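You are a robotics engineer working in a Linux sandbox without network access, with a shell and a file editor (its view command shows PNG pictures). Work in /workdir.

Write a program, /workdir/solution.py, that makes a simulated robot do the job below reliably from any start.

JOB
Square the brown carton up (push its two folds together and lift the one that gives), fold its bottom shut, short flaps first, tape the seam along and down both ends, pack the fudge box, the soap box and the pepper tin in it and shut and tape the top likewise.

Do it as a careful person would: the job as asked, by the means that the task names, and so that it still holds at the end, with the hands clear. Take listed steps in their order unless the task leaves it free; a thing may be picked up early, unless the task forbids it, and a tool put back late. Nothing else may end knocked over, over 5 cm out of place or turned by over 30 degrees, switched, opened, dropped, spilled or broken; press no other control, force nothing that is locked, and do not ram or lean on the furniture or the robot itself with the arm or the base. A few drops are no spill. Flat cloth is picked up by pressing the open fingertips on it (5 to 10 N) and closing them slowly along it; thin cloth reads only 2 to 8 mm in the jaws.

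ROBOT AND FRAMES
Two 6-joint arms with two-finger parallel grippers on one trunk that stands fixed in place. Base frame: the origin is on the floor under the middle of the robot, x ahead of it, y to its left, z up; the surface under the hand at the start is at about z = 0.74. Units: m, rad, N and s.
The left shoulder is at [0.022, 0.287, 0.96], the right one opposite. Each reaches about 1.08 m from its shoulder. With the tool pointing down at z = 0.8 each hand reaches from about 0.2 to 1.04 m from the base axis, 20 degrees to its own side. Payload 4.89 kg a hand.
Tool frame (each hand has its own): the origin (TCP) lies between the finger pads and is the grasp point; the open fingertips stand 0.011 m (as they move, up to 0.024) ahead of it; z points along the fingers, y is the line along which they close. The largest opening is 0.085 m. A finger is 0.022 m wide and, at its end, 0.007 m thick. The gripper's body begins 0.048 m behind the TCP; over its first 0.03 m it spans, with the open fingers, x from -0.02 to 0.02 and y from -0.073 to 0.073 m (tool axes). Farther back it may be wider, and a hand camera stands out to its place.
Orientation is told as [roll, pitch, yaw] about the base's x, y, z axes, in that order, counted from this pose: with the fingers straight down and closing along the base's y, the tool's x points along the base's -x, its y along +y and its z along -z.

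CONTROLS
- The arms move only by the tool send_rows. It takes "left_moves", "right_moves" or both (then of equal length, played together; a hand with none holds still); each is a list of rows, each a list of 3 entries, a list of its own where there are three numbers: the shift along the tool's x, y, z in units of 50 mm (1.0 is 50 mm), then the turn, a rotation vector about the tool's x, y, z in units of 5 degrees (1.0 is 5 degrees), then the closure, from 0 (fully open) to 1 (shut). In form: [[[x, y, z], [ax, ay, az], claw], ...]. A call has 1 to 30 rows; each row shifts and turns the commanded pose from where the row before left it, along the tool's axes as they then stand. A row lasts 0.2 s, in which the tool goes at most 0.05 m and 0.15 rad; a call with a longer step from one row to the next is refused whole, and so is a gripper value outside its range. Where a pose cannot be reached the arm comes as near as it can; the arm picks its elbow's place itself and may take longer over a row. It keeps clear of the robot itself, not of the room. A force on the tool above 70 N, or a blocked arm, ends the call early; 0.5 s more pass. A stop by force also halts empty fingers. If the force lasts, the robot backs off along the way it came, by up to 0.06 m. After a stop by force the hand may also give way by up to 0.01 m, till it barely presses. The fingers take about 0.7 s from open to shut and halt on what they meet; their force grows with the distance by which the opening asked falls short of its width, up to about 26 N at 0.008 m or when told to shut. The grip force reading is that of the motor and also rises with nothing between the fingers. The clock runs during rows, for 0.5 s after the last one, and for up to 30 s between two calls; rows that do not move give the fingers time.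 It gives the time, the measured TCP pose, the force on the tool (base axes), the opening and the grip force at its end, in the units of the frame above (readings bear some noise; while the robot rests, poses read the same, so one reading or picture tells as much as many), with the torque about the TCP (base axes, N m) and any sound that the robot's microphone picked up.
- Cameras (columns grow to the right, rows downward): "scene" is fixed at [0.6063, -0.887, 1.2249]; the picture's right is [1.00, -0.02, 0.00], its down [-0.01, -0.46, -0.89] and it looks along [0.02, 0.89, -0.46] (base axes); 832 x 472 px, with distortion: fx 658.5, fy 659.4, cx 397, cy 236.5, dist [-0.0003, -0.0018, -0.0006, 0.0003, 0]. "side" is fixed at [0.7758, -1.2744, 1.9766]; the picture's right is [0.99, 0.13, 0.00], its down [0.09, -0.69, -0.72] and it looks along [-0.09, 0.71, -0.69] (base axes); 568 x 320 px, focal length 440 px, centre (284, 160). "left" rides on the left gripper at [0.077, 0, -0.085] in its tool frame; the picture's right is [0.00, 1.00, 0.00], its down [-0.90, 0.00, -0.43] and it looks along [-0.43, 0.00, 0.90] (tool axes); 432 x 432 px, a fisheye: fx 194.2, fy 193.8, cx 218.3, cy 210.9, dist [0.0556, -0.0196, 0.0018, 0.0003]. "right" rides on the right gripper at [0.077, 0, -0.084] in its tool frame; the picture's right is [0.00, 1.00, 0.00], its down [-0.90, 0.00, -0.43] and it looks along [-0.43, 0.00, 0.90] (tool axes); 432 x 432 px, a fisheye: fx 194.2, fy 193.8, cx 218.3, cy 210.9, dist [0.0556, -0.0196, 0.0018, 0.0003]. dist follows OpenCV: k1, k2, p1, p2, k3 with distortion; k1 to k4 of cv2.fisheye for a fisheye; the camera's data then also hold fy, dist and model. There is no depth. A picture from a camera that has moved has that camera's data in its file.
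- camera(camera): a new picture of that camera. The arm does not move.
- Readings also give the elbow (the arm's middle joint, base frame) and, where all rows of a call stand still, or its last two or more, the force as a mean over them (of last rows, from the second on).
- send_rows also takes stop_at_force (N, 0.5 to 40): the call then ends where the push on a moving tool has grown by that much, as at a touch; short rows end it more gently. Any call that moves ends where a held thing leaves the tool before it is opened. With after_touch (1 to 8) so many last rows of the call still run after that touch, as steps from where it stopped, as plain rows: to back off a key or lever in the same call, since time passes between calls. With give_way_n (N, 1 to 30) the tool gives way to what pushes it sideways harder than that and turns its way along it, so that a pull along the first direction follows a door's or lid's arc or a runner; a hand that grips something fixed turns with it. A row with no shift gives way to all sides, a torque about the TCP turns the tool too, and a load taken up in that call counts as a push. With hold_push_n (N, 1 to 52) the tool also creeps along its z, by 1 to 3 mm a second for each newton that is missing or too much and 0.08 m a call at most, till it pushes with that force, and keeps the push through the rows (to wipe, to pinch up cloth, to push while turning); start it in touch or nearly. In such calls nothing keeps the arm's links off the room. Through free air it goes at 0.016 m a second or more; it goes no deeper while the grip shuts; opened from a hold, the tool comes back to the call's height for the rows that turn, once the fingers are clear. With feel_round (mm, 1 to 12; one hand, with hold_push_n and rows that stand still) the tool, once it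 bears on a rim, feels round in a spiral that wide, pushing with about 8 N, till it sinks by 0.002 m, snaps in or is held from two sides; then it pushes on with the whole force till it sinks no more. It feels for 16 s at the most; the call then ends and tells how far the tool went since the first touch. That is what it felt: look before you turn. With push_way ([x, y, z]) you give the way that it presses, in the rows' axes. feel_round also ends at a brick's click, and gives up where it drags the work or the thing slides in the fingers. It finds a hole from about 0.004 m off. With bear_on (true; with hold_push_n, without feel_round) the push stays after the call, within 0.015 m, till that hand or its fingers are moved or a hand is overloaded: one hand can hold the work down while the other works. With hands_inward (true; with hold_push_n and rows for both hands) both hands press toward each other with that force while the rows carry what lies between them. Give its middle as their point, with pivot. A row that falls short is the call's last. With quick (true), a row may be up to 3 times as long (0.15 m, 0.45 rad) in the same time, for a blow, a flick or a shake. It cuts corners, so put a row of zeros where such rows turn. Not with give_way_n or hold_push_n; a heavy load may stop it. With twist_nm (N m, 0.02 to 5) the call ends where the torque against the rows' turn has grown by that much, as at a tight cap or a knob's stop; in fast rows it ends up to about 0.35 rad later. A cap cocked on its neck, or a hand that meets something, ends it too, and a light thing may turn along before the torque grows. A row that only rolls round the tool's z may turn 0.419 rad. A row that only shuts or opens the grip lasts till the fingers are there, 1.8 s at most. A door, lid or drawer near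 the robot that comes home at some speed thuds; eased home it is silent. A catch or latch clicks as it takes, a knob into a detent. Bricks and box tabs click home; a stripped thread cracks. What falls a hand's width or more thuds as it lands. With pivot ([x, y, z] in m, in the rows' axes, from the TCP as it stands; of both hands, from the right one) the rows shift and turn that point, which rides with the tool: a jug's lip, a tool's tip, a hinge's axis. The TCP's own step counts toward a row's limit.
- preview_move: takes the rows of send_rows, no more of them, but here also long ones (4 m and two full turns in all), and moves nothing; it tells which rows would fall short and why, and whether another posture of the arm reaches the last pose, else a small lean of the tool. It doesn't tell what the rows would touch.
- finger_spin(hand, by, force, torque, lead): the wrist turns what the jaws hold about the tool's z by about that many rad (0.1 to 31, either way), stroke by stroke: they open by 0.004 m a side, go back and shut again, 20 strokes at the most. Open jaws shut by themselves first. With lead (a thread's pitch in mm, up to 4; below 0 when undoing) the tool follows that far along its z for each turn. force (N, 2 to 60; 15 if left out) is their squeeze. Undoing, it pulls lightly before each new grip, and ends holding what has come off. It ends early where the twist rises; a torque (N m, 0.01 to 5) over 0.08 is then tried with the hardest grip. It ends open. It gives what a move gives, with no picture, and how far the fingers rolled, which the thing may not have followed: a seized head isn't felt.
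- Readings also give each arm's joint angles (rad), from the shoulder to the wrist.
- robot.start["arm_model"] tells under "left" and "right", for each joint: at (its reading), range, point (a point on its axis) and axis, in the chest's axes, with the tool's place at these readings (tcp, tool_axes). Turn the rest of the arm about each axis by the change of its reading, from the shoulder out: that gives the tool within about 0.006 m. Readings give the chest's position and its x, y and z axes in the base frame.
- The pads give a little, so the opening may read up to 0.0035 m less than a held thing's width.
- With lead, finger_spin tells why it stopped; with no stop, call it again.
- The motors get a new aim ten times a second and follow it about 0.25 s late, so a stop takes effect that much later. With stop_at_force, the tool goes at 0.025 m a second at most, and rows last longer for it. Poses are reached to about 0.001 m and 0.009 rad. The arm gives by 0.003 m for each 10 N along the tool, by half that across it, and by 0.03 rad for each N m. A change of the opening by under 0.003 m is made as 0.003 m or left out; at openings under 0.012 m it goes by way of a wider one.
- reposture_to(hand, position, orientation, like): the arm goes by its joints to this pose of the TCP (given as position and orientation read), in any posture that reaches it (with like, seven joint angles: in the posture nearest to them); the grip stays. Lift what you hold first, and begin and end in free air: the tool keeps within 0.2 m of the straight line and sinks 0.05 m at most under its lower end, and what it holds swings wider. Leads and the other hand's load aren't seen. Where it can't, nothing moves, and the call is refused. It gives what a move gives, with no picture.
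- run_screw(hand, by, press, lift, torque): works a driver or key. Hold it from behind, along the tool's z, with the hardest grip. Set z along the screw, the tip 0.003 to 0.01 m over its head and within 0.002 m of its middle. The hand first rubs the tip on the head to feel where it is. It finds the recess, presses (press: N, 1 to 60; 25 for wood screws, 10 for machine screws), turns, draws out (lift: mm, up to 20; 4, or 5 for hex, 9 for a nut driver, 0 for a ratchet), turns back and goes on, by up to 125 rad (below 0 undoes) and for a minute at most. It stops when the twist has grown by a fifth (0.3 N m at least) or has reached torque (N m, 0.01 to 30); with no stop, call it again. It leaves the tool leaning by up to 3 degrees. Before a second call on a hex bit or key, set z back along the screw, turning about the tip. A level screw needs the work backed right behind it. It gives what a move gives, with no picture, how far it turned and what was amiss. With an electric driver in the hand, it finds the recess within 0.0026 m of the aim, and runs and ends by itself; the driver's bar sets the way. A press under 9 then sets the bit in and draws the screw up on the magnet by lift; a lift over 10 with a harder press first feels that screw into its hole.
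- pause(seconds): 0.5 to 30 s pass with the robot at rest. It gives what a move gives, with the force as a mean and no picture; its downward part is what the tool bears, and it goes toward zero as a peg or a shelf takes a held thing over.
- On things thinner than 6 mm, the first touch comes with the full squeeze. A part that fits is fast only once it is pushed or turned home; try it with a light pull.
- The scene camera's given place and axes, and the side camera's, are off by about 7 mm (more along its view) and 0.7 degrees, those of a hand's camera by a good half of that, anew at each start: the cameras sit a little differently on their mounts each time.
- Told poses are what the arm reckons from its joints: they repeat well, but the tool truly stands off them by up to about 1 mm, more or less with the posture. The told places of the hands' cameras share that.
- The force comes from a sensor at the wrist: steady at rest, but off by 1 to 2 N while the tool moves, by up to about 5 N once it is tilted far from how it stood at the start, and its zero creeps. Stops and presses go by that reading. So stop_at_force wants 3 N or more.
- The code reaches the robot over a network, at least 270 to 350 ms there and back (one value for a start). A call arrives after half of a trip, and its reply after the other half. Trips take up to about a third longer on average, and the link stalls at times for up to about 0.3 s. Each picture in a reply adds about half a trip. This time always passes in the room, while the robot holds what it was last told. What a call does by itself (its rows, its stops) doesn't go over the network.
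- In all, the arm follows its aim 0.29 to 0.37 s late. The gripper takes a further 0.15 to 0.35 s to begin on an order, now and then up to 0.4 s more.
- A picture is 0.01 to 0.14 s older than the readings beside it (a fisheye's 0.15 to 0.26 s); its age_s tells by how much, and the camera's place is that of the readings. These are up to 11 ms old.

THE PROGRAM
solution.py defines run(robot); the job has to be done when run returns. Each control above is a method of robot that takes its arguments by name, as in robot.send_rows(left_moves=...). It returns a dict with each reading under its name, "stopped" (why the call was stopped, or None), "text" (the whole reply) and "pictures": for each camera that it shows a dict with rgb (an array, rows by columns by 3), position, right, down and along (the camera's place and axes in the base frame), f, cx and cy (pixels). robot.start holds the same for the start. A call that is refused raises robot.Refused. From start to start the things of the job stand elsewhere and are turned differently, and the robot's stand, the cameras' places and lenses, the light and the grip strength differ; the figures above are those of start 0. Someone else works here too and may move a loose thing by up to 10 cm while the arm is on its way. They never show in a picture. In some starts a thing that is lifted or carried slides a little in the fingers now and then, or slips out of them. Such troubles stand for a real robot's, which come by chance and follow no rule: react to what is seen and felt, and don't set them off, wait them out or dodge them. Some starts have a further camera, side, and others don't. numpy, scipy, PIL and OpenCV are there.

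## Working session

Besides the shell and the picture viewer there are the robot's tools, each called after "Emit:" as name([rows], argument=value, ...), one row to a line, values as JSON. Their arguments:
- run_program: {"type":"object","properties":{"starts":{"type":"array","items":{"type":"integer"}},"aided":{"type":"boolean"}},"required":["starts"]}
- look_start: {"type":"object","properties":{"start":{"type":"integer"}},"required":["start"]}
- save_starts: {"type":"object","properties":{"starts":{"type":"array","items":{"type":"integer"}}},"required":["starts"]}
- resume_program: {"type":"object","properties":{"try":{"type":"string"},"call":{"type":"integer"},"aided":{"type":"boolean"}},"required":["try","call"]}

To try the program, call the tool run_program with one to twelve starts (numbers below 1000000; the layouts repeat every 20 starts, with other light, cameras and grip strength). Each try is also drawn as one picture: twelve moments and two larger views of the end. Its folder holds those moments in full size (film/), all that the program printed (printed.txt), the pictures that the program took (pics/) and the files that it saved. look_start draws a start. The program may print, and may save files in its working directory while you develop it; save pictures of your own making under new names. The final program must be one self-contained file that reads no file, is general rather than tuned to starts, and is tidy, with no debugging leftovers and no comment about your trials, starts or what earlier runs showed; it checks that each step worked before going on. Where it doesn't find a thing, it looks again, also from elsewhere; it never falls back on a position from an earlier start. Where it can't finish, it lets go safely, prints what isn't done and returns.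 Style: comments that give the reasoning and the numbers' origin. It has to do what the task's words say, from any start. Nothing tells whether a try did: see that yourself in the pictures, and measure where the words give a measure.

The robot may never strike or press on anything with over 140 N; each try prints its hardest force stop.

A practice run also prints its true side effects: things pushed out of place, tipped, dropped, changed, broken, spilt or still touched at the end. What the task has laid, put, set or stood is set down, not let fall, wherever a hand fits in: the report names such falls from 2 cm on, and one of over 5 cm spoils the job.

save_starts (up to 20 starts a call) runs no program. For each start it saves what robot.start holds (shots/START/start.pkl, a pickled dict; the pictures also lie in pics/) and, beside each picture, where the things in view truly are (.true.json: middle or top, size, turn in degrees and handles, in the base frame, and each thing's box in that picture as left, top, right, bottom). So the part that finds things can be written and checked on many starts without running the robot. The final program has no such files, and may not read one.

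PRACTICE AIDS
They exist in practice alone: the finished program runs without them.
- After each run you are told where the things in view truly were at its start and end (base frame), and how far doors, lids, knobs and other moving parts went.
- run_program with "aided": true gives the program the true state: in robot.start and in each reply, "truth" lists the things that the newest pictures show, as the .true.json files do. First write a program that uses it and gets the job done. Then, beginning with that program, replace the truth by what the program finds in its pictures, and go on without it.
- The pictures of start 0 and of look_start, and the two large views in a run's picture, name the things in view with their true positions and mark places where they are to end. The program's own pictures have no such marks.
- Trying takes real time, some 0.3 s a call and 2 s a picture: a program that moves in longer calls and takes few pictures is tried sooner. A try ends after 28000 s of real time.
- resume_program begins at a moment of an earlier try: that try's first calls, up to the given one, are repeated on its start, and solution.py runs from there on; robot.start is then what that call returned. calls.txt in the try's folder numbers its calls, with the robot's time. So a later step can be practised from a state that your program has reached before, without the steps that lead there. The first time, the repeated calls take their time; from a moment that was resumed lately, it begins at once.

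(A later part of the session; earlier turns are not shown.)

Emit:
run_program(starts=[400,402,403,405,406,407,408,409,410,413,414,417])

```text
start 400: the program ran to its end; ended at 1049 s after 493 calls; force stops 0; side effects: none; picture: runs/057_start400/film.png
truly, at the start (base frame, m): brown carton middle [0.611, -0.115, 0.742], turned -37.0 degrees; fudge box middle [0.351, -0.02, 0.767], turned -36.0 degrees; brown carton inside top [0.585, -0.151, 0.828], turned -37.0 degrees; soap box middle [0.415, 0.07, 0.766], turned -36.0 degrees; pepper tin middle [0.479, 0.16, 0.768], turned -36.0 degrees; open gear bag middle [0.619, 0.315, 0.794]; brown carton back bottom flap middle [0.69, -0.292, 0.752], turned to 0.0 degrees (shut 90.0, open 0.0); brown carton front bottom flap middle [0.555, -0.19, 0.742], turned to 0.0 degrees (shut 90.0, open 0.0); brown carton right bottom flap middle [0.721, -0.31, 0.745], turned to -0.0 degrees (shut 90.0, open 0.0); brown carton left bottom flap middle [0.529, -0.166, 0.749], turned to 0.0 degrees (shut 90.0, open 0.0); brown carton back wall middle [0.747, -0.218, 0.752], turned to 178.0 degrees (shut 90.0, open 0.0); carton leaflet middle [0.868, 0.133, 0.873], turned -47.0 degrees; brown carton right wall middle [0.775, -0.239, 0.745], turned to 2.0 degrees (shut 90.0, open 0.0); brown carton left wall middle [0.583, -0.094, 0.749], turned to 2.0 degrees (shut 90.0, open 0.0); narrow board middle [0.415, 0.07, 0.744], turned -36.0 degrees; brown carton left top flap middle [0.637, -0.022, 0.749], turned to 0.0 degrees (shut 90.0, open 0.0)
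truly, at the end (base frame, m): brown carton middle [0.632, -0.099, 0.792], turned -36.0 degrees; fudge box middle [0.579, -0.173, 0.761], turned -126.0 degrees; brown carton inside top [0.58, -0.169, 0.748], turned -36.0 degrees; soap box middle [0.56, -0.199, 0.796], turned -126.0 degrees; pepper tin middle [0.604, -0.141, 0.799], turned 41.0 degrees; brown carton left top flap middle [0.517, -0.123, 0.838], turned to 91.9 degrees (shut 90.0, open 0.0); brown carton right top flap middle [0.644, -0.216, 0.838], turned to 90.9 degrees (shut 90.0, open 0.0); brown carton back top flap middle [0.555, -0.205, 0.843], turned to 90.2 degrees (shut 90.0, open 0.0); brown carton front top flap middle [0.606, -0.134, 0.843], turned to 90.3 degrees (shut 90.0, open 0.0); brown carton left wall middle [0.482, -0.097, 0.792], turned to 89.6 degrees (shut 90.0, open 0.0); brown carton right wall middle [0.679, -0.241, 0.792], turned to 89.6 degrees (shut 90.0, open 0.0); brown carton back wall middle [0.53, -0.24, 0.792], turned to 90.4 degrees (shut 90.0, open 0.0); brown carton left bottom flap middle [0.517, -0.123, 0.745], turned to 89.7 degrees (shut 90.0, open 0.0); brown carton right bottom flap middle [0.644, -0.216, 0.748], turned to 93.1 degrees (shut 90.0, open 0.0); narrow board middle [0.415, 0.07, 0.744], turned -36.0 degrees; brown carton back bottom flap middle [0.555, -0.205, 0.742], turned to 90.0 degrees (shut 90.0, open 0.0)
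truly, parts that move: brown carton back bottom flap turns from 90 (shut) to 0 (open) degrees: 0 at the start, 0 to 90.3 on the way, 90 at the end; brown carton front bottom flap turns from 90 (shut) to 0 (open) degrees: 0 at the start, 0 to 90.3 on the way, 90 at the end; brown carton right bottom flap turns from 90 (shut) to 0 (open) degrees: -0 at the start, -0 to 160.4 on the way, 93.1 at the end; brown carton left bottom flap turns from 90 (shut) to 0 (open) degrees: 0 at the start, 0 to 142.2 on the way, 89.7 at the end; brown carton back wall turns from 90 (shut) to 0 (open) degrees: 178 at the start, 46.9 to 178 on the way, 90.4 at the end; brown carton right wall turns from 90 (shut) to 0 (open) degrees: 2 at the start, 2 to 133.1 on the way, 89.6 at the end; brown carton left wall turns from 90 (shut) to 0 (open) degrees: 2 at the start, 2 to 133.1 on the way, 89.6 at the end; brown carton left top flap turns from 90 (shut) to 0 (open) degrees: 0 at the start, 0 to 151.9 on the way, 91.9 at the end
The carton is packed and taped shut.

start 402: the program ran to its end; ended at 1012 s after 490 calls; force stops 0; side effects: none; picture: runs/057_start402/film.png
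truly, at the start (base frame, m): brown carton middle [0.637, -0.063, 0.742], turned -46.0 degrees; fudge box middle [0.368, 0.117, 0.767], turned -44.0 degrees; brown carton inside top [0.605, -0.094, 0.828], turned -46.0 degrees; soap box middle [0.445, 0.196, 0.766], turned -44.0 degrees; pepper tin middle [0.522, 0.275, 0.768], turned -44.0 degrees; brown carton front bottom flap middle [0.569, -0.128, 0.742], turned to 0.0 degrees (shut 90.0, open 0.0); brown carton back bottom flap middle [0.687, -0.25, 0.752], turned to 0.0 degrees (shut 90.0, open 0.0); brown carton left bottom flap middle [0.548, -0.1, 0.749], turned to 0.0 degrees (shut 90.0, open 0.0); open gear bag middle [0.654, 0.421, 0.794]; brown carton right bottom flap middle [0.714, -0.273, 0.745], turned to -0.0 degrees (shut 90.0, open 0.0); brown carton back wall middle [0.755, -0.185, 0.752], turned to 178.0 degrees (shut 90.0, open 0.0); brown carton left wall middle [0.612, -0.037, 0.749], turned to 2.0 degrees (shut 90.0, open 0.0); narrow board middle [0.445, 0.196, 0.744], turned -44.0 degrees; brown carton left top flap middle [0.677, 0.025, 0.749], turned to 0.0 degrees (shut 90.0, open 0.0); brown carton front top flap middle [0.704, 0.002, 0.742], turned to 0.0 degrees (shut 90.0, open 0.0); brown carton back top flap middle [0.822, -0.12, 0.752], turned to 0.0 degrees (shut 90.0, open 0.0)
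truly, at the end (base frame, m): brown carton middle [0.698, -0.017, 0.792], turned -26.0 degrees; fudge box middle [0.664, -0.097, 0.761], turned -116.0 degrees; brown carton inside top [0.66, -0.095, 0.748], turned -26.0 degrees; soap box middle [0.648, -0.128, 0.796], turned -117.0 degrees; pepper tin middle [0.677, -0.058, 0.799], turned 49.0 degrees; brown carton left top flap middle [0.592, -0.06, 0.839], turned to 90.5 degrees (shut 90.0, open 0.0); brown carton right top flap middle [0.732, -0.132, 0.838], turned to 91.3 degrees (shut 90.0, open 0.0); brown carton back top flap middle [0.645, -0.136, 0.843], turned to 90.0 degrees (shut 90.0, open 0.0); brown carton front top flap middle [0.679, -0.056, 0.843], turned to 90.3 degrees (shut 90.0, open 0.0); brown carton left wall middle [0.553, -0.042, 0.792], turned to 88.3 degrees (shut 90.0, open 0.0); brown carton right wall middle [0.771, -0.15, 0.792], turned to 88.3 degrees (shut 90.0, open 0.0); brown carton back wall middle [0.626, -0.175, 0.792], turned to 91.7 degrees (shut 90.0, open 0.0); brown carton left bottom flap middle [0.592, -0.06, 0.745], turned to 89.7 degrees (shut 90.0, open 0.0); brown carton back bottom flap middle [0.645, -0.136, 0.742], turned to 90.0 degrees (shut 90.0, open 0.0); red tape gun middle [0.922, -0.295, 0.769], turned 42.0 degrees; brown carton front bottom flap middle [0.679, -0.056, 0.742], turned to 90.0 degrees (shut 90.0, open 0.0)
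truly, parts that move: brown carton front bottom flap turns from 90 (shut) to 0 (open) degrees: 0 at the start, 0 to 90.3 on the way, 90 at the end; brown carton back bottom flap turns from 90 (shut) to 0 (open) degrees: 0 at the start, 0 to 90.3 on the way, 90 at the end; brown carton left bottom flap turns from 90 (shut) to 0 (open) degrees: 0 at the start, 0 to 152.2 on the way, 89.7 at the end; brown carton right bottom flap turns from 90 (shut) to 0 (open) degrees: -0 at the start, -0 to 148.9 on the way, 89.7 at the end; brown carton back wall turns from 90 (shut) to 0 (open) degrees: 178 at the start, 47.4 to 178 on the way, 91.7 at the end; brown carton left wall turns from 90 (shut) to 0 (open) degrees: 2 at the start, 2 to 132.6 on the way, 88.3 at the end; brown carton left top flap turns from 90 (shut) to 0 (open) degrees: 0 at the start, 0 to 149.5 on the way, 90.5 at the end; brown carton front top flap turns from 90 (shut) to 0 (open) degrees: 0 at the start, 0 to 90.3 on the way, 90.3 at the end
The carton is packed and taped shut.

start 403: the program ran to its end; ended at 1094 s after 526 calls; force stops 0; side effects: none; picture: runs/057_start403/film.png
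truly, at the start (base frame, m): fudge box middle [0.581, 0.199, 0.767], turned 133.0 degrees; brown carton inside top [0.612, -0.125, 0.828], turned -49.0 degrees; soap box middle [0.5, 0.124, 0.766], turned 133.0 degrees; pepper tin middle [0.419, 0.049, 0.768], turned 133.0 degrees; brown carton back bottom flap middle [0.687, -0.285, 0.752], turned to 0.0 degrees (shut 90.0, open 0.0); brown carton right bottom flap middle [0.712, -0.309, 0.745], turned to -0.0 degrees (shut 90.0, open 0.0); brown carton back wall middle [0.757, -0.224, 0.752], turned to 178.0 degrees (shut 90.0, open 0.0); brown carton right wall middle [0.781, -0.25, 0.745], turned to 2.0 degrees (shut 90.0, open 0.0); open gear bag middle [0.69, 0.386, 0.794]; brown carton front bottom flap middle [0.575, -0.157, 0.742], turned to 0.0 degrees (shut 90.0, open 0.0); narrow board middle [0.5, 0.124, 0.744], turned 133.0 degrees; carton leaflet middle [0.9, 0.154, 0.873], turned -42.0 degrees; brown carton left bottom flap middle [0.555, -0.128, 0.749], turned to 0.0 degrees (shut 90.0, open 0.0); brown carton back top flap middle [0.828, -0.162, 0.752], turned to 0.0 degrees (shut 90.0, open 0.0); brown carton right top flap middle [0.848, -0.191, 0.745], turned to -0.0 degrees (shut 90.0, open 0.0); brown carton left top flap middle [0.691, -0.01, 0.749], turned to 0.0 degrees (shut 90.0, open 0.0)
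truly, at the end (base frame, m): brown carton middle [0.715, -0.032, 0.792], turned -26.0 degrees; fudge box middle [0.681, -0.111, 0.761], turned 64.0 degrees; brown carton inside top [0.678, -0.11, 0.748], turned -26.0 degrees; soap box middle [0.665, -0.143, 0.796], turned 65.0 degrees; pepper tin middle [0.695, -0.072, 0.799], turned -103.0 degrees; brown carton left top flap middle [0.608, -0.076, 0.839], turned to 90.7 degrees (shut 90.0, open 0.0); brown carton right top flap middle [0.75, -0.145, 0.838], turned to 91.7 degrees (shut 90.0, open 0.0); brown carton back top flap middle [0.661, -0.15, 0.843], turned to 90.1 degrees (shut 90.0, open 0.0); brown carton front top flap middle [0.697, -0.071, 0.843], turned to 90.3 degrees (shut 90.0, open 0.0); brown carton left wall middle [0.569, -0.058, 0.792], turned to 89.2 degrees (shut 90.0, open 0.0); brown carton right wall middle [0.789, -0.163, 0.792], turned to 89.2 degrees (shut 90.0, open 0.0); brown carton back wall middle [0.643, -0.189, 0.792], turned to 90.8 degrees (shut 90.0, open 0.0); brown carton left bottom flap middle [0.608, -0.076, 0.745], turned to 89.7 degrees (shut 90.0, open 0.0); narrow board middle [0.5, 0.124, 0.744], turned 133.0 degrees; brown carton back bottom flap middle [0.661, -0.15, 0.742], turned to 90.0 degrees (shut 90.0, open 0.0); brown carton front bottom flap middle [0.697, -0.071, 0.742], turned to 90.0 degrees (shut 90.0, open 0.0)
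truly, parts that move: brown carton back bottom flap turns from 90 (shut) to 0 (open) degrees: 0 at the start, 0 to 90.3 on the way, 90 at the end; brown carton right bottom flap turns from 90 (shut) to 0 (open) degrees: -0 at the start, -0 to 154 on the way, 89.7 at the end; brown carton back wall turns from 90 (shut) to 0 (open) degrees: 178 at the start, 47 to 178 on the way, 90.8 at the end; brown carton right wall turns from 90 (shut) to 0 (open) degrees: 2 at the start, 2 to 133 on the way, 89.2 at the end; brown carton front bottom flap turns from 90 (shut) to 0 (open) degrees: 0 at the start, 0 to 90.3 on the way, 90 at the end; brown carton left bottom flap turns from 90 (shut) to 0 (open) degrees: 0 at the start, 0 to 147.6 on the way, 89.7 at the end; brown carton back top flap turns from 90 (shut) to 0 (open) degrees: 0 at the start, 0 to 90.4 on the way, 90.1 at the end; brown carton right top flap turns from 90 (shut) to 0 (open) degrees: -0 at the start, -0 to 151.6 on the way, 91.7 at the end
The carton is packed and taped shut.

start 405: the program ran to its end; ended at 1148 s after 544 calls; force stops 0; side effects: none; picture: runs/057_start405/film.png
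truly, at the start (base frame, m): brown carton middle [0.634, -0.143, 0.742], turned -44.0 degrees; fudge box middle [0.432, -0.027, 0.767], turned -45.0 degrees; brown carton inside top [0.603, -0.175, 0.828], turned -44.0 degrees; soap box middle [0.509, 0.051, 0.766], turned -45.0 degrees; pepper tin middle [0.587, 0.129, 0.768], turned -45.0 degrees; brown carton back bottom flap middle [0.69, -0.329, 0.752], turned to 0.0 degrees (shut 90.0, open 0.0); brown carton right bottom flap middle [0.717, -0.351, 0.745], turned to -0.0 degrees (shut 90.0, open 0.0); brown carton back wall middle [0.755, -0.262, 0.752], turned to 178.0 degrees (shut 90.0, open 0.0); narrow board middle [0.509, 0.051, 0.744], turned -45.0 degrees; brown carton right wall middle [0.78, -0.287, 0.745], turned to 2.0 degrees (shut 90.0, open 0.0); open gear bag middle [0.69, 0.315, 0.794]; brown carton front bottom flap middle [0.568, -0.21, 0.742], turned to 0.0 degrees (shut 90.0, open 0.0); brown carton left bottom flap middle [0.546, -0.183, 0.749], turned to 0.0 degrees (shut 90.0, open 0.0); brown carton back top flap middle [0.821, -0.195, 0.752], turned to 0.0 degrees (shut 90.0, open 0.0); brown carton right top flap middle [0.843, -0.223, 0.745], turned to -0.0 degrees (shut 90.0, open 0.0); brown carton left wall middle [0.609, -0.119, 0.749], turned to 2.0 degrees (shut 90.0, open 0.0)
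truly, at the end (base frame, m): brown carton middle [0.706, -0.087, 0.792], turned -26.0 degrees; fudge box middle [0.67, -0.168, 0.761], turned -116.0 degrees; brown carton inside top [0.668, -0.165, 0.748], turned -26.0 degrees; soap box middle [0.657, -0.197, 0.796], turned -116.0 degrees; pepper tin middle [0.692, -0.124, 0.799], turned 37.0 degrees; brown carton left top flap middle [0.6, -0.13, 0.838], turned to 90.9 degrees (shut 90.0, open 0.0); brown carton right top flap middle [0.74, -0.202, 0.839], turned to 90.6 degrees (shut 90.0, open 0.0); brown carton back top flap middle [0.654, -0.206, 0.843], turned to 90.0 degrees (shut 90.0, open 0.0); brown carton front top flap middle [0.687, -0.126, 0.843], turned to 90.3 degrees (shut 90.0, open 0.0); brown carton left wall middle [0.561, -0.112, 0.792], turned to 87.9 degrees (shut 90.0, open 0.0); brown carton right wall middle [0.78, -0.22, 0.792], turned to 87.9 degrees (shut 90.0, open 0.0); brown carton back wall middle [0.635, -0.245, 0.792], turned to 92.1 degrees (shut 90.0, open 0.0); brown carton left bottom flap middle [0.6, -0.13, 0.745], turned to 89.7 degrees (shut 90.0, open 0.0); narrow board middle [0.509, 0.051, 0.744], turned -45.0 degrees; brown carton back bottom flap middle [0.654, -0.207, 0.742], turned to 90.0 degrees (shut 90.0, open 0.0); brown carton front bottom flap middle [0.687, -0.126, 0.742], turned to 90.0 degrees (shut 90.0, open 0.0)
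truly, parts that move: brown carton back bottom flap turns from 90 (shut) to 0 (open) degrees: 0 at the start, -0.1 to 90.3 on the way, 90 at the end; brown carton right bottom flap turns from 90 (shut) to 0 (open) degrees: -0 at the start, -0 to 148.2 on the way, 89.7 at the end; brown carton back wall turns from 90 (shut) to 0 (open) degrees: 178 at the start, 46.7 to 178 on the way, 92.1 at the end; brown carton right wall turns from 90 (shut) to 0 (open) degrees: 2 at the start, 2 to 133.3 on the way, 87.9 at the end; brown carton front bottom flap turns from 90 (shut) to 0 (open) degrees: 0 at the start, 0 to 90.3 on the way, 90 at the end; brown carton left bottom flap turns from 90 (shut) to 0 (open) degrees: 0 at the start, 0 to 152.7 on the way, 89.7 at the end; brown carton back top flap turns from 90 (shut) to 0 (open) degrees: 0 at the start, -0.1 to 90.3 on the way, 90 at the end; brown carton right top flap turns from 90 (shut) to 0 (open) degrees: -0 at the start, -0 to 150 on the way, 90.6 at the end
pack, try 1: the fudge box has not come to stand
pack, try 2: what the hand held has left it
The carton is packed and taped shut.

start 406: the program ran to its end; ended at 1209 s after 565 calls; force stops 0; side effects: none; picture: runs/057_start406/film.png
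truly, at the start (base frame, m): brown carton middle [0.436, -0.131, 0.742], turned -72.0 degrees; fudge box middle [0.44, 0.16, 0.767], turned -88.0 degrees; brown carton inside top [0.394, -0.144, 0.828], turned -72.0 degrees; soap box middle [0.55, 0.163, 0.766], turned -88.0 degrees; pepper tin middle [0.66, 0.166, 0.768], turned -88.0 degrees; brown carton back top flap middle [0.577, -0.264, 0.752], turned to 0.0 degrees (shut 90.0, open 0.0); brown carton back wall middle [0.488, -0.293, 0.752], turned to 178.0 degrees (shut 90.0, open 0.0); brown carton right wall middle [0.498, -0.326, 0.745], turned to 2.0 degrees (shut 90.0, open 0.0); brown carton front top flap middle [0.526, -0.102, 0.742], turned to 0.0 degrees (shut 90.0, open 0.0); narrow board middle [0.55, 0.163, 0.744], turned -88.0 degrees; brown carton left top flap middle [0.511, -0.07, 0.749], turned to 0.0 degrees (shut 90.0, open 0.0); red tape gun middle [0.555, -0.463, 0.769], turned -4.0 degrees; carton leaflet middle [0.847, -0.123, 0.873], turned -90.0 degrees; brown carton back bottom flap middle [0.398, -0.321, 0.752], turned to 0.0 degrees (shut 90.0, open 0.0); brown carton left wall middle [0.426, -0.097, 0.749], turned to 2.0 degrees (shut 90.0, open 0.0); brown carton front bottom flap middle [0.347, -0.159, 0.742], turned to 0.0 degrees (shut 90.0, open 0.0)
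truly, at the end (base frame, m): brown carton middle [0.567, -0.095, 0.792], turned -49.0 degrees; fudge box middle [0.501, -0.152, 0.761], turned -138.0 degrees; brown carton inside top [0.502, -0.152, 0.748], turned -49.0 degrees; soap box middle [0.475, -0.174, 0.796], turned -138.0 degrees; pepper tin middle [0.53, -0.126, 0.799], turned -16.0 degrees; brown carton left top flap middle [0.45, -0.092, 0.838], turned to 91.5 degrees (shut 90.0, open 0.0); brown carton right top flap middle [0.553, -0.211, 0.838], turned to 91.0 degrees (shut 90.0, open 0.0); brown carton left wall middle [0.422, -0.06, 0.792], turned to 89.8 degrees (shut 90.0, open 0.0); brown carton back top flap middle [0.469, -0.181, 0.843], turned to 90.1 degrees (shut 90.0, open 0.0); brown carton front top flap middle [0.535, -0.123, 0.843], turned to 90.3 degrees (shut 90.0, open 0.0); brown carton right wall middle [0.582, -0.244, 0.792], turned to 89.8 degrees (shut 90.0, open 0.0); brown carton back wall middle [0.436, -0.209, 0.792], turned to 90.2 degrees (shut 90.0, open 0.0); brown carton left bottom flap middle [0.45, -0.093, 0.745], turned to 89.7 degrees (shut 90.0, open 0.0); red tape gun middle [0.553, -0.465, 0.769], turned -3.0 degrees; brown carton back bottom flap middle [0.469, -0.181, 0.742], turned to 90.0 degrees (shut 90.0, open 0.0); brown carton front bottom flap middle [0.535, -0.123, 0.742], turned to 90.0 degrees (shut 90.0, open 0.0)
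truly, parts that move: brown carton back top flap turns from 90 (shut) to 0 (open) degrees: 0 at the start, 0 to 90.4 on the way, 90.1 at the end; brown carton back wall turns from 90 (shut) to 0 (open) degrees: 178 at the start, 47 to 178 on the way, 90.2 at the end; brown carton right wall turns from 90 (shut) to 0 (open) degrees: 2 at the start, 2 to 133 on the way, 89.8 at the end; brown carton front top flap turns from 90 (shut) to 0 (open) degrees: 0 at the start, 0 to 90.3 on the way, 90.3 at the end; brown carton left top flap turns from 90 (shut) to 0 (open) degrees: 0 at the start, 0 to 151.5 on the way, 91.5 at the end; brown carton back bottom flap turns from 90 (shut) to 0 (open) degrees: 0 at the start, 0 to 90.3 on the way, 90 at the end; brown carton left wall turns from 90 (shut) to 0 (open) degrees: 2 at the start, 2 to 133 on the way, 89.8 at the end; brown carton front bottom flap turns from 90 (shut) to 0 (open) degrees: 0 at the start, 0 to 90.4 on the way, 90 at the end
return gun, try 1: a move ended early (out of reach)
return gun, try 1: a move ended early (out of reach)
The carton is packed and taped shut.

start 407: the program ran to its end; ended at 1045 s after 495 calls; force stops 0; side effects: none; picture: runs/057_start407/film.png
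truly, at the start (base frame, m): brown carton middle [0.633, -0.088, 0.742], turned -45.0 degrees; fudge box middle [0.539, 0.241, 0.767], turned 144.0 degrees; brown carton inside top [0.601, -0.12, 0.828], turned -45.0 degrees; soap box middle [0.474, 0.153, 0.766], turned 144.0 degrees; pepper tin middle [0.409, 0.064, 0.768], turned 144.0 degrees; brown carton left bottom flap middle [0.544, -0.127, 0.749], turned to 0.0 degrees (shut 90.0, open 0.0); open gear bag middle [0.654, 0.35, 0.794]; brown carton front bottom flap middle [0.567, -0.155, 0.742], turned to 0.0 degrees (shut 90.0, open 0.0); brown carton left wall middle [0.608, -0.064, 0.749], turned to 2.0 degrees (shut 90.0, open 0.0); brown carton back bottom flap middle [0.687, -0.275, 0.752], turned to 0.0 degrees (shut 90.0, open 0.0); narrow board middle [0.474, 0.153, 0.744], turned 144.0 degrees; brown carton right bottom flap middle [0.714, -0.297, 0.745], turned to -0.0 degrees (shut 90.0, open 0.0); brown carton back wall middle [0.753, -0.209, 0.752], turned to 178.0 degrees (shut 90.0, open 0.0); brown carton left top flap middle [0.672, 0.0, 0.749], turned to 0.0 degrees (shut 90.0, open 0.0); brown carton front top flap middle [0.699, -0.022, 0.742], turned to 0.0 degrees (shut 90.0, open 0.0); brown carton right wall middle [0.778, -0.234, 0.745], turned to 2.0 degrees (shut 90.0, open 0.0)
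truly, at the end (base frame, m): brown carton middle [0.69, -0.068, 0.792], turned -25.0 degrees; fudge box middle [0.652, -0.146, 0.761], turned 65.0 degrees; brown carton inside top [0.654, -0.147, 0.748], turned -25.0 degrees; soap box middle [0.637, -0.178, 0.796], turned 65.0 degrees; pepper tin middle [0.669, -0.109, 0.799], turned -117.0 degrees; brown carton left top flap middle [0.582, -0.114, 0.839], turned to 90.0 degrees (shut 90.0, open 0.0); brown carton right top flap middle [0.725, -0.179, 0.839], turned to 90.8 degrees (shut 90.0, open 0.0); brown carton back top flap middle [0.635, -0.186, 0.843], turned to 90.1 degrees (shut 90.0, open 0.0); brown carton front top flap middle [0.672, -0.107, 0.843], turned to 90.3 degrees (shut 90.0, open 0.0); brown carton left wall middle [0.543, -0.096, 0.792], turned to 90.1 degrees (shut 90.0, open 0.0); brown carton right wall middle [0.765, -0.198, 0.792], turned to 90.1 degrees (shut 90.0, open 0.0); brown carton back wall middle [0.617, -0.226, 0.792], turned to 89.9 degrees (shut 90.0, open 0.0); brown carton left bottom flap middle [0.582, -0.114, 0.745], turned to 89.7 degrees (shut 90.0, open 0.0); brown carton back bottom flap middle [0.635, -0.186, 0.742], turned to 90.0 degrees (shut 90.0, open 0.0); brown carton front bottom flap middle [0.672, -0.107, 0.742], turned to 90.0 degrees (shut 90.0, open 0.0); narrow board middle [0.474, 0.153, 0.744], turned 144.0 degrees
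truly, parts that move: brown carton left bottom flap turns from 90 (shut) to 0 (open) degrees: 0 at the start, 0 to 152.5 on the way, 89.7 at the end; brown carton front bottom flap turns from 90 (shut) to 0 (open) degrees: 0 at the start, 0 to 90.3 on the way, 90 at the end; brown carton left wall turns from 90 (shut) to 0 (open) degrees: 2 at the start, 2 to 133.1 on the way, 90.1 at the end; brown carton back bottom flap turns from 90 (shut) to 0 (open) degrees: 0 at the start, 0 to 90.3 on the way, 90 at the end; brown carton right bottom flap turns from 90 (shut) to 0 (open) degrees: -0 at the start, -0 to 147.4 on the way, 89.7 at the end; brown carton back wall turns from 90 (shut) to 0 (open) degrees: 178 at the start, 46.9 to 178 on the way, 89.9 at the end; brown carton left top flap turns from 90 (shut) to 0 (open) degrees: 0 at the start, 0 to 148.6 on the way, 90 at the end; brown carton front top flap turns from 90 (shut) to 0 (open) degrees: 0 at the start, 0 to 90.3 on the way, 90.3 at the end
pack, try 1: the pepper tin is not in the jaws
The carton is packed and taped shut.

start 408: the program ran to its end; ended at 1055 s after 488 calls; force stops 0; side effects: none; picture: runs/057_start408/film.png
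truly, at the start (base frame, m): brown carton middle [0.622, -0.053, 0.742], turned -50.0 degrees; fudge box middle [0.521, 0.309, 0.767], turned 134.0 degrees; brown carton inside top [0.588, -0.081, 0.828], turned -50.0 degrees; soap box middle [0.442, 0.233, 0.766], turned 134.0 degrees; pepper tin middle [0.363, 0.156, 0.768], turned 134.0 degrees; open gear bag middle [0.619, 0.386, 0.794]; brown carton back bottom flap middle [0.659, -0.243, 0.752], turned to 0.0 degrees (shut 90.0, open 0.0); brown carton right bottom flap middle [0.684, -0.268, 0.745], turned to -0.0 degrees (shut 90.0, open 0.0); carton leaflet middle [0.816, 0.142, 0.873], turned -55.0 degrees; narrow board middle [0.442, 0.233, 0.744], turned 134.0 degrees; brown carton back wall middle [0.731, -0.183, 0.752], turned to 178.0 degrees (shut 90.0, open 0.0); brown carton front bottom flap middle [0.55, -0.113, 0.742], turned to 0.0 degrees (shut 90.0, open 0.0); brown carton right wall middle [0.753, -0.21, 0.745], turned to 2.0 degrees (shut 90.0, open 0.0); brown carton left bottom flap middle [0.53, -0.083, 0.749], turned to 0.0 degrees (shut 90.0, open 0.0); brown carton left top flap middle [0.668, 0.032, 0.749], turned to 0.0 degrees (shut 90.0, open 0.0); brown carton left wall middle [0.599, -0.026, 0.749], turned to 2.0 degrees (shut 90.0, open 0.0)
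truly, at the end (base frame, m): brown carton middle [0.649, -0.023, 0.792], turned -26.0 degrees; fudge box middle [0.612, -0.105, 0.761], turned 63.0 degrees; brown carton inside top [0.611, -0.101, 0.748], turned -26.0 degrees; soap box middle [0.597, -0.134, 0.796], turned 65.0 degrees; pepper tin middle [0.63, -0.068, 0.799], turned -115.0 degrees; brown carton left top flap middle [0.541, -0.067, 0.838], turned to 91.3 degrees (shut 90.0, open 0.0); brown carton right top flap middle [0.683, -0.136, 0.839], turned to 90.6 degrees (shut 90.0, open 0.0); brown carton back top flap middle [0.594, -0.141, 0.843], turned to 90.1 degrees (shut 90.0, open 0.0); brown carton front top flap middle [0.63, -0.062, 0.843], turned to 90.3 degrees (shut 90.0, open 0.0); brown carton left wall middle [0.502, -0.049, 0.792], turned to 89.3 degrees (shut 90.0, open 0.0); brown carton right wall middle [0.722, -0.155, 0.792], turned to 89.3 degrees (shut 90.0, open 0.0); brown carton back wall middle [0.575, -0.18, 0.792], turned to 90.7 degrees (shut 90.0, open 0.0); brown carton left bottom flap middle [0.541, -0.067, 0.745], turned to 89.7 degrees (shut 90.0, open 0.0); brown carton back bottom flap middle [0.594, -0.141, 0.742], turned to 90.0 degrees (shut 90.0, open 0.0); red tape gun middle [0.87, -0.313, 0.769], turned 43.0 degrees; brown carton front bottom flap middle [0.63, -0.062, 0.742], turned to 90.0 degrees (shut 90.0, open 0.0)
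truly, parts that move: brown carton back bottom flap turns from 90 (shut) to 0 (open) degrees: 0 at the start, 0 to 90.3 on the way, 90 at the end; brown carton right bottom flap turns from 90 (shut) to 0 (open) degrees: -0 at the start, -0 to 151.6 on the way, 89.7 at the end; brown carton back wall turns from 90 (shut) to 0 (open) degrees: 178 at the start, 46.5 to 178 on the way, 90.7 at the end; brown carton front bottom flap turns from 90 (shut) to 0 (open) degrees: 0 at the start, 0 to 90.3 on the way, 90 at the end; brown carton right wall turns from 90 (shut) to 0 (open) degrees: 2 at the start, 2 to 133.5 on the way, 89.3 at the end; brown carton left bottom flap turns from 90 (shut) to 0 (open) degrees: 0 at the start, 0 to 149.2 on the way, 89.7 at the end; brown carton left top flap turns from 90 (shut) to 0 (open) degrees: 0 at the start, 0 to 151.4 on the way, 91.3 at the end; brown carton left wall turns from 90 (shut) to 0 (open) degrees: 2 at the start, 2 to 133.5 on the way, 89.3 at the end
The carton is packed and taped shut.

start 409: the program ran to its end; ended at 1038 s after 507 calls; force stops 0; side effects: none; picture: runs/057_start409/film.png
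truly, at the start (base frame, m): fudge box middle [0.349, 0.066, 0.767], turned -46.0 degrees; brown carton inside top [0.567, -0.132, 0.828], turned -25.0 degrees; soap box middle [0.428, 0.142, 0.766], turned -46.0 degrees; pepper tin middle [0.507, 0.218, 0.768], turned -46.0 degrees; open gear bag middle [0.619, 0.386, 0.794]; brown carton back bottom flap middle [0.7, -0.248, 0.752], turned to 0.0 degrees (shut 90.0, open 0.0); narrow board middle [0.428, 0.142, 0.744], turned -46.0 degrees; brown carton right bottom flap middle [0.734, -0.259, 0.745], turned to -0.0 degrees (shut 90.0, open 0.0); carton leaflet middle [0.849, 0.177, 0.873], turned -43.0 degrees; brown carton left top flap middle [0.592, 0.005, 0.749], turned to 0.0 degrees (shut 90.0, open 0.0); brown carton front bottom flap middle [0.546, -0.176, 0.742], turned to 0.0 degrees (shut 90.0, open 0.0); brown carton left bottom flap middle [0.516, -0.158, 0.749], turned to 0.0 degrees (shut 90.0, open 0.0); brown carton front top flap middle [0.626, -0.006, 0.742], turned to 0.0 degrees (shut 90.0, open 0.0); brown carton back wall middle [0.74, -0.163, 0.752], turned to 178.0 degrees (shut 90.0, open 0.0); brown carton right wall middle [0.772, -0.178, 0.745], turned to 2.0 degrees (shut 90.0, open 0.0); brown carton left wall middle [0.554, -0.077, 0.749], turned to 2.0 degrees (shut 90.0, open 0.0)
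truly, at the end (base frame, m): brown carton middle [0.658, -0.032, 0.792], turned -26.0 degrees; fudge box middle [0.619, -0.113, 0.761], turned -115.0 degrees; brown carton inside top [0.62, -0.11, 0.748], turned -26.0 degrees; soap box middle [0.605, -0.144, 0.796], turned -116.0 degrees; pepper tin middle [0.638, -0.076, 0.799], turned 47.0 degrees; brown carton left top flap middle [0.551, -0.075, 0.838], turned to 90.9 degrees (shut 90.0, open 0.0); brown carton right top flap middle [0.691, -0.146, 0.838], turned to 91.6 degrees (shut 90.0, open 0.0); brown carton back top flap middle [0.603, -0.15, 0.843], turned to 90.0 degrees (shut 90.0, open 0.0); brown carton front top flap middle [0.639, -0.071, 0.843], turned to 90.3 degrees (shut 90.0, open 0.0); brown carton left wall middle [0.512, -0.057, 0.792], turned to 88.9 degrees (shut 90.0, open 0.0); brown carton right wall middle [0.73, -0.164, 0.792], turned to 88.9 degrees (shut 90.0, open 0.0); brown carton back wall middle [0.584, -0.189, 0.792], turned to 91.1 degrees (shut 90.0, open 0.0); brown carton left bottom flap middle [0.551, -0.075, 0.745], turned to 89.7 degrees (shut 90.0, open 0.0); brown carton back bottom flap middle [0.603, -0.15, 0.742], turned to 90.0 degrees (shut 90.0, open 0.0); narrow board middle [0.428, 0.142, 0.744], turned -46.0 degrees; brown carton front bottom flap middle [0.639, -0.071, 0.742], turned to 90.0 degrees (shut 90.0, open 0.0)
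truly, parts that move: brown carton back bottom flap turns from 90 (shut) to 0 (open) degrees: 0 at the start, 0 to 90.4 on the way, 90 at the end; brown carton right bottom flap turns from 90 (shut) to 0 (open) degrees: -0 at the start, -0 to 155.9 on the way, 90.3 at the end; brown carton left top flap turns from 90 (shut) to 0 (open) degrees: 0 at the start, 0 to 150.1 on the way, 90.9 at the end; brown carton front bottom flap turns from 90 (shut) to 0 (open) degrees: 0 at the start, 0 to 90.3 on the way, 90 at the end; brown carton left bottom flap turns from 90 (shut) to 0 (open) degrees: 0 at the start, 0 to 146.3 on the way, 89.7 at the end; brown carton front top flap turns from 90 (shut) to 0 (open) degrees: 0 at the start, 0 to 90.3 on the way, 90.3 at the end; brown carton back wall turns from 90 (shut) to 0 (open) degrees: 178 at the start, 46.7 to 178 on the way, 91.1 at the end; brown carton right wall turns from 90 (shut) to 0 (open) degrees: 2 at the start, 2 to 133.3 on the way, 88.9 at the end
The carton is packed and taped shut.

start 410: the program ran to its end; ended at 1009 s after 479 calls; force stops 0; side effects: none; picture: runs/057_start410/film.png
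truly, at the start (base frame, m): brown carton middle [0.598, 0.018, 0.742], turned -45.0 degrees; fudge box middle [0.35, 0.138, 0.767], turned -45.0 degrees; brown carton inside top [0.566, -0.014, 0.828], turned -45.0 degrees; soap box middle [0.428, 0.216, 0.766], turned -45.0 degrees; pepper tin middle [0.506, 0.293, 0.768], turned -45.0 degrees; brown carton back bottom flap middle [0.651, -0.169, 0.752], turned to 0.0 degrees (shut 90.0, open 0.0); open gear bag middle [0.619, 0.456, 0.794]; brown carton right bottom flap middle [0.679, -0.191, 0.745], turned to -0.0 degrees (shut 90.0, open 0.0); brown carton front bottom flap middle [0.531, -0.049, 0.742], turned to 0.0 degrees (shut 90.0, open 0.0); brown carton back wall middle [0.718, -0.102, 0.752], turned to 178.0 degrees (shut 90.0, open 0.0); brown carton left bottom flap middle [0.509, -0.021, 0.749], turned to 0.0 degrees (shut 90.0, open 0.0); brown carton right wall middle [0.743, -0.127, 0.745], turned to 2.0 degrees (shut 90.0, open 0.0); brown carton left wall middle [0.573, 0.043, 0.749], turned to 2.0 degrees (shut 90.0, open 0.0); brown carton back top flap middle [0.784, -0.036, 0.752], turned to 0.0 degrees (shut 90.0, open 0.0); carton leaflet middle [0.873, 0.258, 0.873], turned -45.0 degrees; brown carton right top flap middle [0.806, -0.064, 0.745], turned to -0.0 degrees (shut 90.0, open 0.0)
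truly, at the end (base frame, m): brown carton middle [0.641, 0.036, 0.792], turned -27.0 degrees; fudge box middle [0.602, -0.042, 0.761], turned -117.0 degrees; brown carton inside top [0.601, -0.041, 0.748], turned -27.0 degrees; soap box middle [0.586, -0.072, 0.796], turned -117.0 degrees; pepper tin middle [0.622, -0.003, 0.799], turned 48.0 degrees; brown carton left top flap middle [0.533, -0.005, 0.839], turned to 90.6 degrees (shut 90.0, open 0.0); brown carton right top flap middle [0.672, -0.079, 0.838], turned to 91.1 degrees (shut 90.0, open 0.0); brown carton back top flap middle [0.584, -0.081, 0.843], turned to 90.1 degrees (shut 90.0, open 0.0); brown carton front top flap middle [0.621, -0.002, 0.843], turned to 90.3 degrees (shut 90.0, open 0.0); brown carton left wall middle [0.494, 0.014, 0.792], turned to 88.6 degrees (shut 90.0, open 0.0); brown carton right wall middle [0.711, -0.098, 0.792], turned to 88.6 degrees (shut 90.0, open 0.0); brown carton back wall middle [0.565, -0.12, 0.792], turned to 91.4 degrees (shut 90.0, open 0.0); brown carton left bottom flap middle [0.533, -0.005, 0.746], turned to 90.0 degrees (shut 90.0, open 0.0); brown carton back bottom flap middle [0.584, -0.081, 0.742], turned to 90.0 degrees (shut 90.0, open 0.0); narrow board middle [0.428, 0.216, 0.744], turned -45.0 degrees; brown carton front bottom flap middle [0.621, -0.002, 0.742], turned to 90.0 degrees (shut 90.0, open 0.0)
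truly, parts that move: brown carton back bottom flap turns from 90 (shut) to 0 (open) degrees: 0 at the start, 0 to 90.3 on the way, 90 at the end; brown carton right bottom flap turns from 90 (shut) to 0 (open) degrees: -0 at the start, -0 to 145.8 on the way, 89.7 at the end; brown carton front bottom flap turns from 90 (shut) to 0 (open) degrees: 0 at the start, 0 to 90.4 on the way, 90 at the end; brown carton back wall turns from 90 (shut) to 0 (open) degrees: 178 at the start, 46.9 to 178 on the way, 91.4 at the end; brown carton left bottom flap turns from 90 (shut) to 0 (open) degrees: 0 at the start, 0 to 155.3 on the way, 90 at the end; brown carton right wall turns from 90 (shut) to 0 (open) degrees: 2 at the start, 2 to 133.1 on the way, 88.6 at the end; brown carton left wall turns from 90 (shut) to 0 (open) degrees: 2 at the start, 2 to 133.1 on the way, 88.6 at the end; brown carton back top flap turns from 90 (shut) to 0 (open) degrees: 0 at the start, -3.1 to 90.3 on the way, 90.1 at the end
The carton is packed and taped shut.

start 413: the program ran to its end; ended at 1068 s after 493 calls; force stops 0; side effects: none; picture: runs/057_start413/film.png
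truly, at the start (base frame, m): brown carton middle [0.633, -0.018, 0.742], turned -45.0 degrees; fudge box middle [0.385, 0.103, 0.767], turned -45.0 degrees; brown carton inside top [0.601, -0.049, 0.828], turned -45.0 degrees; soap box middle [0.463, 0.18, 0.766], turned -45.0 degrees; pepper tin middle [0.541, 0.258, 0.768], turned -45.0 degrees; open gear bag middle [0.654, 0.421, 0.794]; brown carton back bottom flap middle [0.687, -0.204, 0.752], turned to 0.0 degrees (shut 90.0, open 0.0); brown carton right bottom flap middle [0.714, -0.226, 0.745], turned to -0.0 degrees (shut 90.0, open 0.0); cabin door lever middle [0.608, 0.766, 1.021], turned to -0.0 degrees (shut 0.0, open 40.0); brown carton back wall middle [0.753, -0.138, 0.752], turned to 178.0 degrees (shut 90.0, open 0.0); brown carton right wall middle [0.778, -0.163, 0.745], turned to 2.0 degrees (shut 90.0, open 0.0); carton leaflet middle [0.908, 0.223, 0.873], turned -45.0 degrees; brown carton front bottom flap middle [0.567, -0.084, 0.742], turned to 0.0 degrees (shut 90.0, open 0.0); brown carton left bottom flap middle [0.544, -0.056, 0.749], turned to 0.0 degrees (shut 90.0, open 0.0); brown carton back top flap middle [0.819, -0.071, 0.752], turned to 0.0 degrees (shut 90.0, open 0.0); brown carton right top flap middle [0.841, -0.099, 0.745], turned to -0.0 degrees (shut 90.0, open 0.0)
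truly, at the end (base frame, m): brown carton middle [0.685, 0.015, 0.792], turned -25.0 degrees; fudge box middle [0.647, -0.064, 0.761], turned -115.0 degrees; brown carton inside top [0.649, -0.064, 0.748], turned -25.0 degrees; soap box middle [0.632, -0.096, 0.796], turned -115.0 degrees; pepper tin middle [0.662, -0.029, 0.799], turned 35.0 degrees; brown carton left top flap middle [0.576, -0.032, 0.838], turned to 90.9 degrees (shut 90.0, open 0.0); brown carton right top flap middle [0.72, -0.097, 0.838], turned to 91.1 degrees (shut 90.0, open 0.0); brown carton back top flap middle [0.629, -0.104, 0.843], turned to 90.1 degrees (shut 90.0, open 0.0); brown carton front top flap middle [0.667, -0.025, 0.843], turned to 90.3 degrees (shut 90.0, open 0.0); brown carton left wall middle [0.537, -0.014, 0.792], turned to 90.4 degrees (shut 90.0, open 0.0); brown carton right wall middle [0.759, -0.115, 0.792], turned to 90.4 degrees (shut 90.0, open 0.0); brown carton back wall middle [0.611, -0.143, 0.792], turned to 89.6 degrees (shut 90.0, open 0.0); brown carton left bottom flap middle [0.576, -0.032, 0.745], turned to 89.7 degrees (shut 90.0, open 0.0); narrow board middle [0.463, 0.18, 0.744], turned -45.0 degrees; brown carton back bottom flap middle [0.629, -0.104, 0.742], turned to 90.0 degrees (shut 90.0, open 0.0); brown carton front bottom flap middle [0.667, -0.025, 0.742], turned to 90.0 degrees (shut 90.0, open 0.0)
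truly, parts that move: brown carton back bottom flap turns from 90 (shut) to 0 (open) degrees: 0 at the start, 0 to 90.3 on the way, 90 at the end; brown carton right bottom flap turns from 90 (shut) to 0 (open) degrees: -0 at the start, -0 to 151.5 on the way, 89.7 at the end; cabin door lever turns from 0 (shut) to 40 (open) degrees: -0 at the start, -0 to -0 on the way, -0 at the end; brown carton back wall turns from 90 (shut) to 0 (open) degrees: 178 at the start, 46.9 to 178 on the way, 89.6 at the end; brown carton right wall turns from 90 (shut) to 0 (open) degrees: 2 at the start, 2 to 133.1 on the way, 90.4 at the end; brown carton front bottom flap turns from 90 (shut) to 0 (open) degrees: 0 at the start, 0 to 90.4 on the way, 90 at the end; brown carton left bottom flap turns from 90 (shut) to 0 (open) degrees: 0 at the start, 0 to 150.2 on the way, 89.7 at the end; brown carton back top flap turns from 90 (shut) to 0 (open) degrees: 0 at the start, -0.9 to 90.3 on the way, 90.1 at the end
pack, try 1: what the hand held has left it
The carton is packed and taped shut.

start 414: the program ran to its end; ended at 1029 s after 491 calls; force stops 0; side effects: none; picture: runs/057_start414/film.png
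truly, at the start (base frame, m): brown carton middle [0.598, -0.119, 0.742], turned -33.0 degrees; fudge box middle [0.374, 0.03, 0.767], turned -43.0 degrees; brown carton inside top [0.574, -0.156, 0.828], turned -33.0 degrees; soap box middle [0.449, 0.111, 0.766], turned -43.0 degrees; pepper tin middle [0.524, 0.192, 0.768], turned -43.0 degrees; brown carton back bottom flap middle [0.689, -0.29, 0.752], turned to 0.0 degrees (shut 90.0, open 0.0); open gear bag middle [0.654, 0.35, 0.794]; brown carton right bottom flap middle [0.72, -0.306, 0.745], turned to -0.0 degrees (shut 90.0, open 0.0); brown carton back wall middle [0.74, -0.212, 0.752], turned to 178.0 degrees (shut 90.0, open 0.0); brown carton right wall middle [0.77, -0.231, 0.745], turned to 2.0 degrees (shut 90.0, open 0.0); brown carton front bottom flap middle [0.547, -0.197, 0.742], turned to 0.0 degrees (shut 90.0, open 0.0); narrow board middle [0.449, 0.111, 0.744], turned -43.0 degrees; carton leaflet middle [0.9, 0.144, 0.873], turned -45.0 degrees; brown carton left bottom flap middle [0.52, -0.175, 0.749], turned to 0.0 degrees (shut 90.0, open 0.0); brown carton left top flap middle [0.618, -0.024, 0.749], turned to 0.0 degrees (shut 90.0, open 0.0); brown carton back top flap middle [0.792, -0.133, 0.752], turned to 0.0 degrees (shut 90.0, open 0.0)
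truly, at the end (base frame, m): brown carton middle [0.677, -0.066, 0.792], turned -26.0 degrees; fudge box middle [0.64, -0.145, 0.761], turned -117.0 degrees; brown carton inside top [0.639, -0.144, 0.748], turned -26.0 degrees; soap box middle [0.623, -0.177, 0.796], turned -116.0 degrees; pepper tin middle [0.656, -0.108, 0.799], turned 39.0 degrees; brown carton left top flap middle [0.568, -0.109, 0.839], turned to 90.0 degrees (shut 90.0, open 0.0); brown carton right top flap middle [0.71, -0.178, 0.838], turned to 91.3 degrees (shut 90.0, open 0.0); brown carton back top flap middle [0.62, -0.183, 0.843], turned to 90.1 degrees (shut 90.0, open 0.0); brown carton front top flap middle [0.658, -0.104, 0.843], turned to 90.3 degrees (shut 90.0, open 0.0); brown carton left wall middle [0.529, -0.091, 0.792], turned to 90.1 degrees (shut 90.0, open 0.0); brown carton right wall middle [0.749, -0.197, 0.792], turned to 90.1 degrees (shut 90.0, open 0.0); brown carton back wall middle [0.601, -0.222, 0.792], turned to 89.9 degrees (shut 90.0, open 0.0); brown carton left bottom flap middle [0.568, -0.109, 0.746], turned to 90.5 degrees (shut 90.0, open 0.0); brown carton back bottom flap middle [0.62, -0.183, 0.742], turned to 90.0 degrees (shut 90.0, open 0.0); narrow board middle [0.449, 0.111, 0.744], turned -43.0 degrees; brown carton front bottom flap middle [0.658, -0.104, 0.742], turned to 90.0 degrees (shut 90.0, open 0.0)
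truly, parts that move: brown carton back bottom flap turns from 90 (shut) to 0 (open) degrees: 0 at the start, 0 to 90.3 on the way, 90 at the end; brown carton right bottom flap turns from 90 (shut) to 0 (open) degrees: -0 at the start, -0 to 145.9 on the way, 89.7 at the end; brown carton back wall turns from 90 (shut) to 0 (open) degrees: 178 at the start, 46.7 to 178 on the way, 89.9 at the end; brown carton right wall turns from 90 (shut) to 0 (open) degrees: 2 at the start, 2 to 133.3 on the way, 90.1 at the end; brown carton front bottom flap turns from 90 (shut) to 0 (open) degrees: 0 at the start, 0 to 90.3 on the way, 90 at the end; brown carton left bottom flap turns from 90 (shut) to 0 (open) degrees: 0 at the start, 0 to 156 on the way, 90.5 at the end; brown carton left top flap turns from 90 (shut) to 0 (open) degrees: 0 at the start, 0 to 148.5 on the way, 90 at the end; brown carton back top flap turns from 90 (shut) to 0 (open) degrees: 0 at the start, 0 to 90.3 on the way, 90.1 at the end
The carton is packed and taped shut.

start 417: the program ran to its end; ended at 1244 s after 589 calls; force stops 0; side effects: none; picture: runs/057_start417/film.png
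truly, at the start (base frame, m): brown carton middle [0.647, -0.104, 0.742], turned -39.0 degrees; fudge box middle [0.404, 0.011, 0.767], turned -41.0 degrees; brown carton inside top [0.619, -0.139, 0.828], turned -39.0 degrees; soap box middle [0.476, 0.095, 0.766], turned -41.0 degrees; pepper tin middle [0.548, 0.178, 0.768], turned -41.0 degrees; brown carton back bottom flap middle [0.72, -0.284, 0.752], turned to 0.0 degrees (shut 90.0, open 0.0); open gear bag middle [0.654, 0.35, 0.794]; brown carton right bottom flap middle [0.75, -0.303, 0.745], turned to -0.0 degrees (shut 90.0, open 0.0); carton leaflet middle [0.901, 0.126, 0.873], turned -40.0 degrees; brown carton left top flap middle [0.677, -0.012, 0.749], turned to 0.0 degrees (shut 90.0, open 0.0); brown carton back wall middle [0.779, -0.211, 0.752], turned to 178.0 degrees (shut 90.0, open 0.0); brown carton right wall middle [0.807, -0.233, 0.745], turned to 2.0 degrees (shut 90.0, open 0.0); narrow board middle [0.476, 0.095, 0.744], turned -41.0 degrees; brown carton front top flap middle [0.706, -0.031, 0.742], turned to 0.0 degrees (shut 90.0, open 0.0); brown carton front bottom flap middle [0.588, -0.177, 0.742], turned to 0.0 degrees (shut 90.0, open 0.0); red tape gun middle [0.928, -0.336, 0.769], turned 53.0 degrees
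truly, at the end (base frame, m): brown carton middle [0.684, -0.06, 0.792], turned -27.0 degrees; fudge box middle [0.649, -0.136, 0.761], turned -116.0 degrees; brown carton inside top [0.644, -0.137, 0.748], turned -27.0 degrees; soap box middle [0.632, -0.172, 0.796], turned -117.0 degrees; pepper tin middle [0.665, -0.107, 0.799], turned 53.0 degrees; brown carton left top flap middle [0.578, -0.101, 0.838], turned to 91.7 degrees (shut 90.0, open 0.0); brown carton right top flap middle [0.716, -0.176, 0.839], turned to 90.6 degrees (shut 90.0, open 0.0); brown carton back top flap middle [0.63, -0.179, 0.843], turned to 90.1 degrees (shut 90.0, open 0.0); brown carton front top flap middle [0.664, -0.098, 0.843], turned to 90.3 degrees (shut 90.0, open 0.0); brown carton left wall middle [0.539, -0.083, 0.792], turned to 87.9 degrees (shut 90.0, open 0.0); brown carton right wall middle [0.755, -0.194, 0.792], turned to 87.9 degrees (shut 90.0, open 0.0); brown carton back wall middle [0.61, -0.217, 0.792], turned to 92.1 degrees (shut 90.0, open 0.0); brown carton left bottom flap middle [0.578, -0.101, 0.745], turned to 89.7 degrees (shut 90.0, open 0.0); brown carton right bottom flap middle [0.716, -0.176, 0.745], turned to 89.7 degrees (shut 90.0, open 0.0); narrow board middle [0.476, 0.095, 0.744], turned -41.0 degrees; brown carton back bottom flap middle [0.63, -0.179, 0.742], turned to 90.0 degrees (shut 90.0, open 0.0)
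truly, parts that move: brown carton back bottom flap turns from 90 (shut) to 0 (open) degrees: 0 at the start, 0 to 90.3 on the way, 90 at the end; brown carton right bottom flap turns from 90 (shut) to 0 (open) degrees: -0 at the start, -0 to 147.1 on the way, 89.7 at the end; brown carton left top flap turns from 90 (shut) to 0 (open) degrees: 0 at the start, 0 to 151.6 on the way, 91.7 at the end; brown carton back wall turns from 90 (shut) to 0 (open) degrees: 178 at the start, 47.6 to 178 on the way, 92.1 at the end; brown carton right wall turns from 90 (shut) to 0 (open) degrees: 2 at the start, 2 to 132.4 on the way, 87.9 at the end; brown carton front top flap turns from 90 (shut) to 0 (open) degrees: 0 at the start, 0 to 90.3 on the way, 90.3 at the end; brown carton front bottom flap turns from 90 (shut) to 0 (open) degrees: 0 at the start, 0 to 90.3 on the way, 90 at the end; brown carton back top flap turns from 90 (shut) to 0 (open) degrees: 0 at the start, -1.4 to 90.3 on the way, 90.1 at the end
tape, try 1: what the hand held has left it
The carton is packed and taped shut.
```

```bash
cd /workdir; ls runs/057_start400/film runs/057_start400/pics | head -60 | tr '\n' ' '; echo; ls runs/057_start400/pics/*.png | wc -l; head -5 runs/057_start400/calls.txt | cut -c1-250; grep -n "snap" runs/057_start4*/calls.txt | cut -c1-200 | head -40
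```

```text
runs/057_start400/film: 00_0s.png 01_54s.png 02_93s.png 03_118s.png 04_175s.png 05_243s.png 06_340s.png 07_473s.png 08_659s.png 09_777s.png 10_912s.png 11_1049s.png  runs/057_start400/pics: 000_left.json 000_left.png 000_right.json 000_right.png 000_scene.json 000_scene.png 000_side.json 000_side.png 002_left.json 002_left.png 003_right.json 003_right.png 007_left.json 007_left.png 008_right.json 008_right.png 012_left.json 012_left.png 013_right.json 013_right.png 017_left.json 017_left.png 018_right.json 018_right.png 022_left.json 022_left.png 023_right.json 023_right.png 044_left.json 044_left.png 045_right.json 045_right.png 049_left.json 049_left.png 050_right.json 050_right.png 070_left.json 070_left.png 071_right.json 071_right.png 075_left.json 075_left.png 076_right.json 076_right.png 101_left.json 
104
1 1.2 s pause
2 1.5 s camera
3 2.1 s camera
4 8.1 s send_rows
5 9.4 s pause
```

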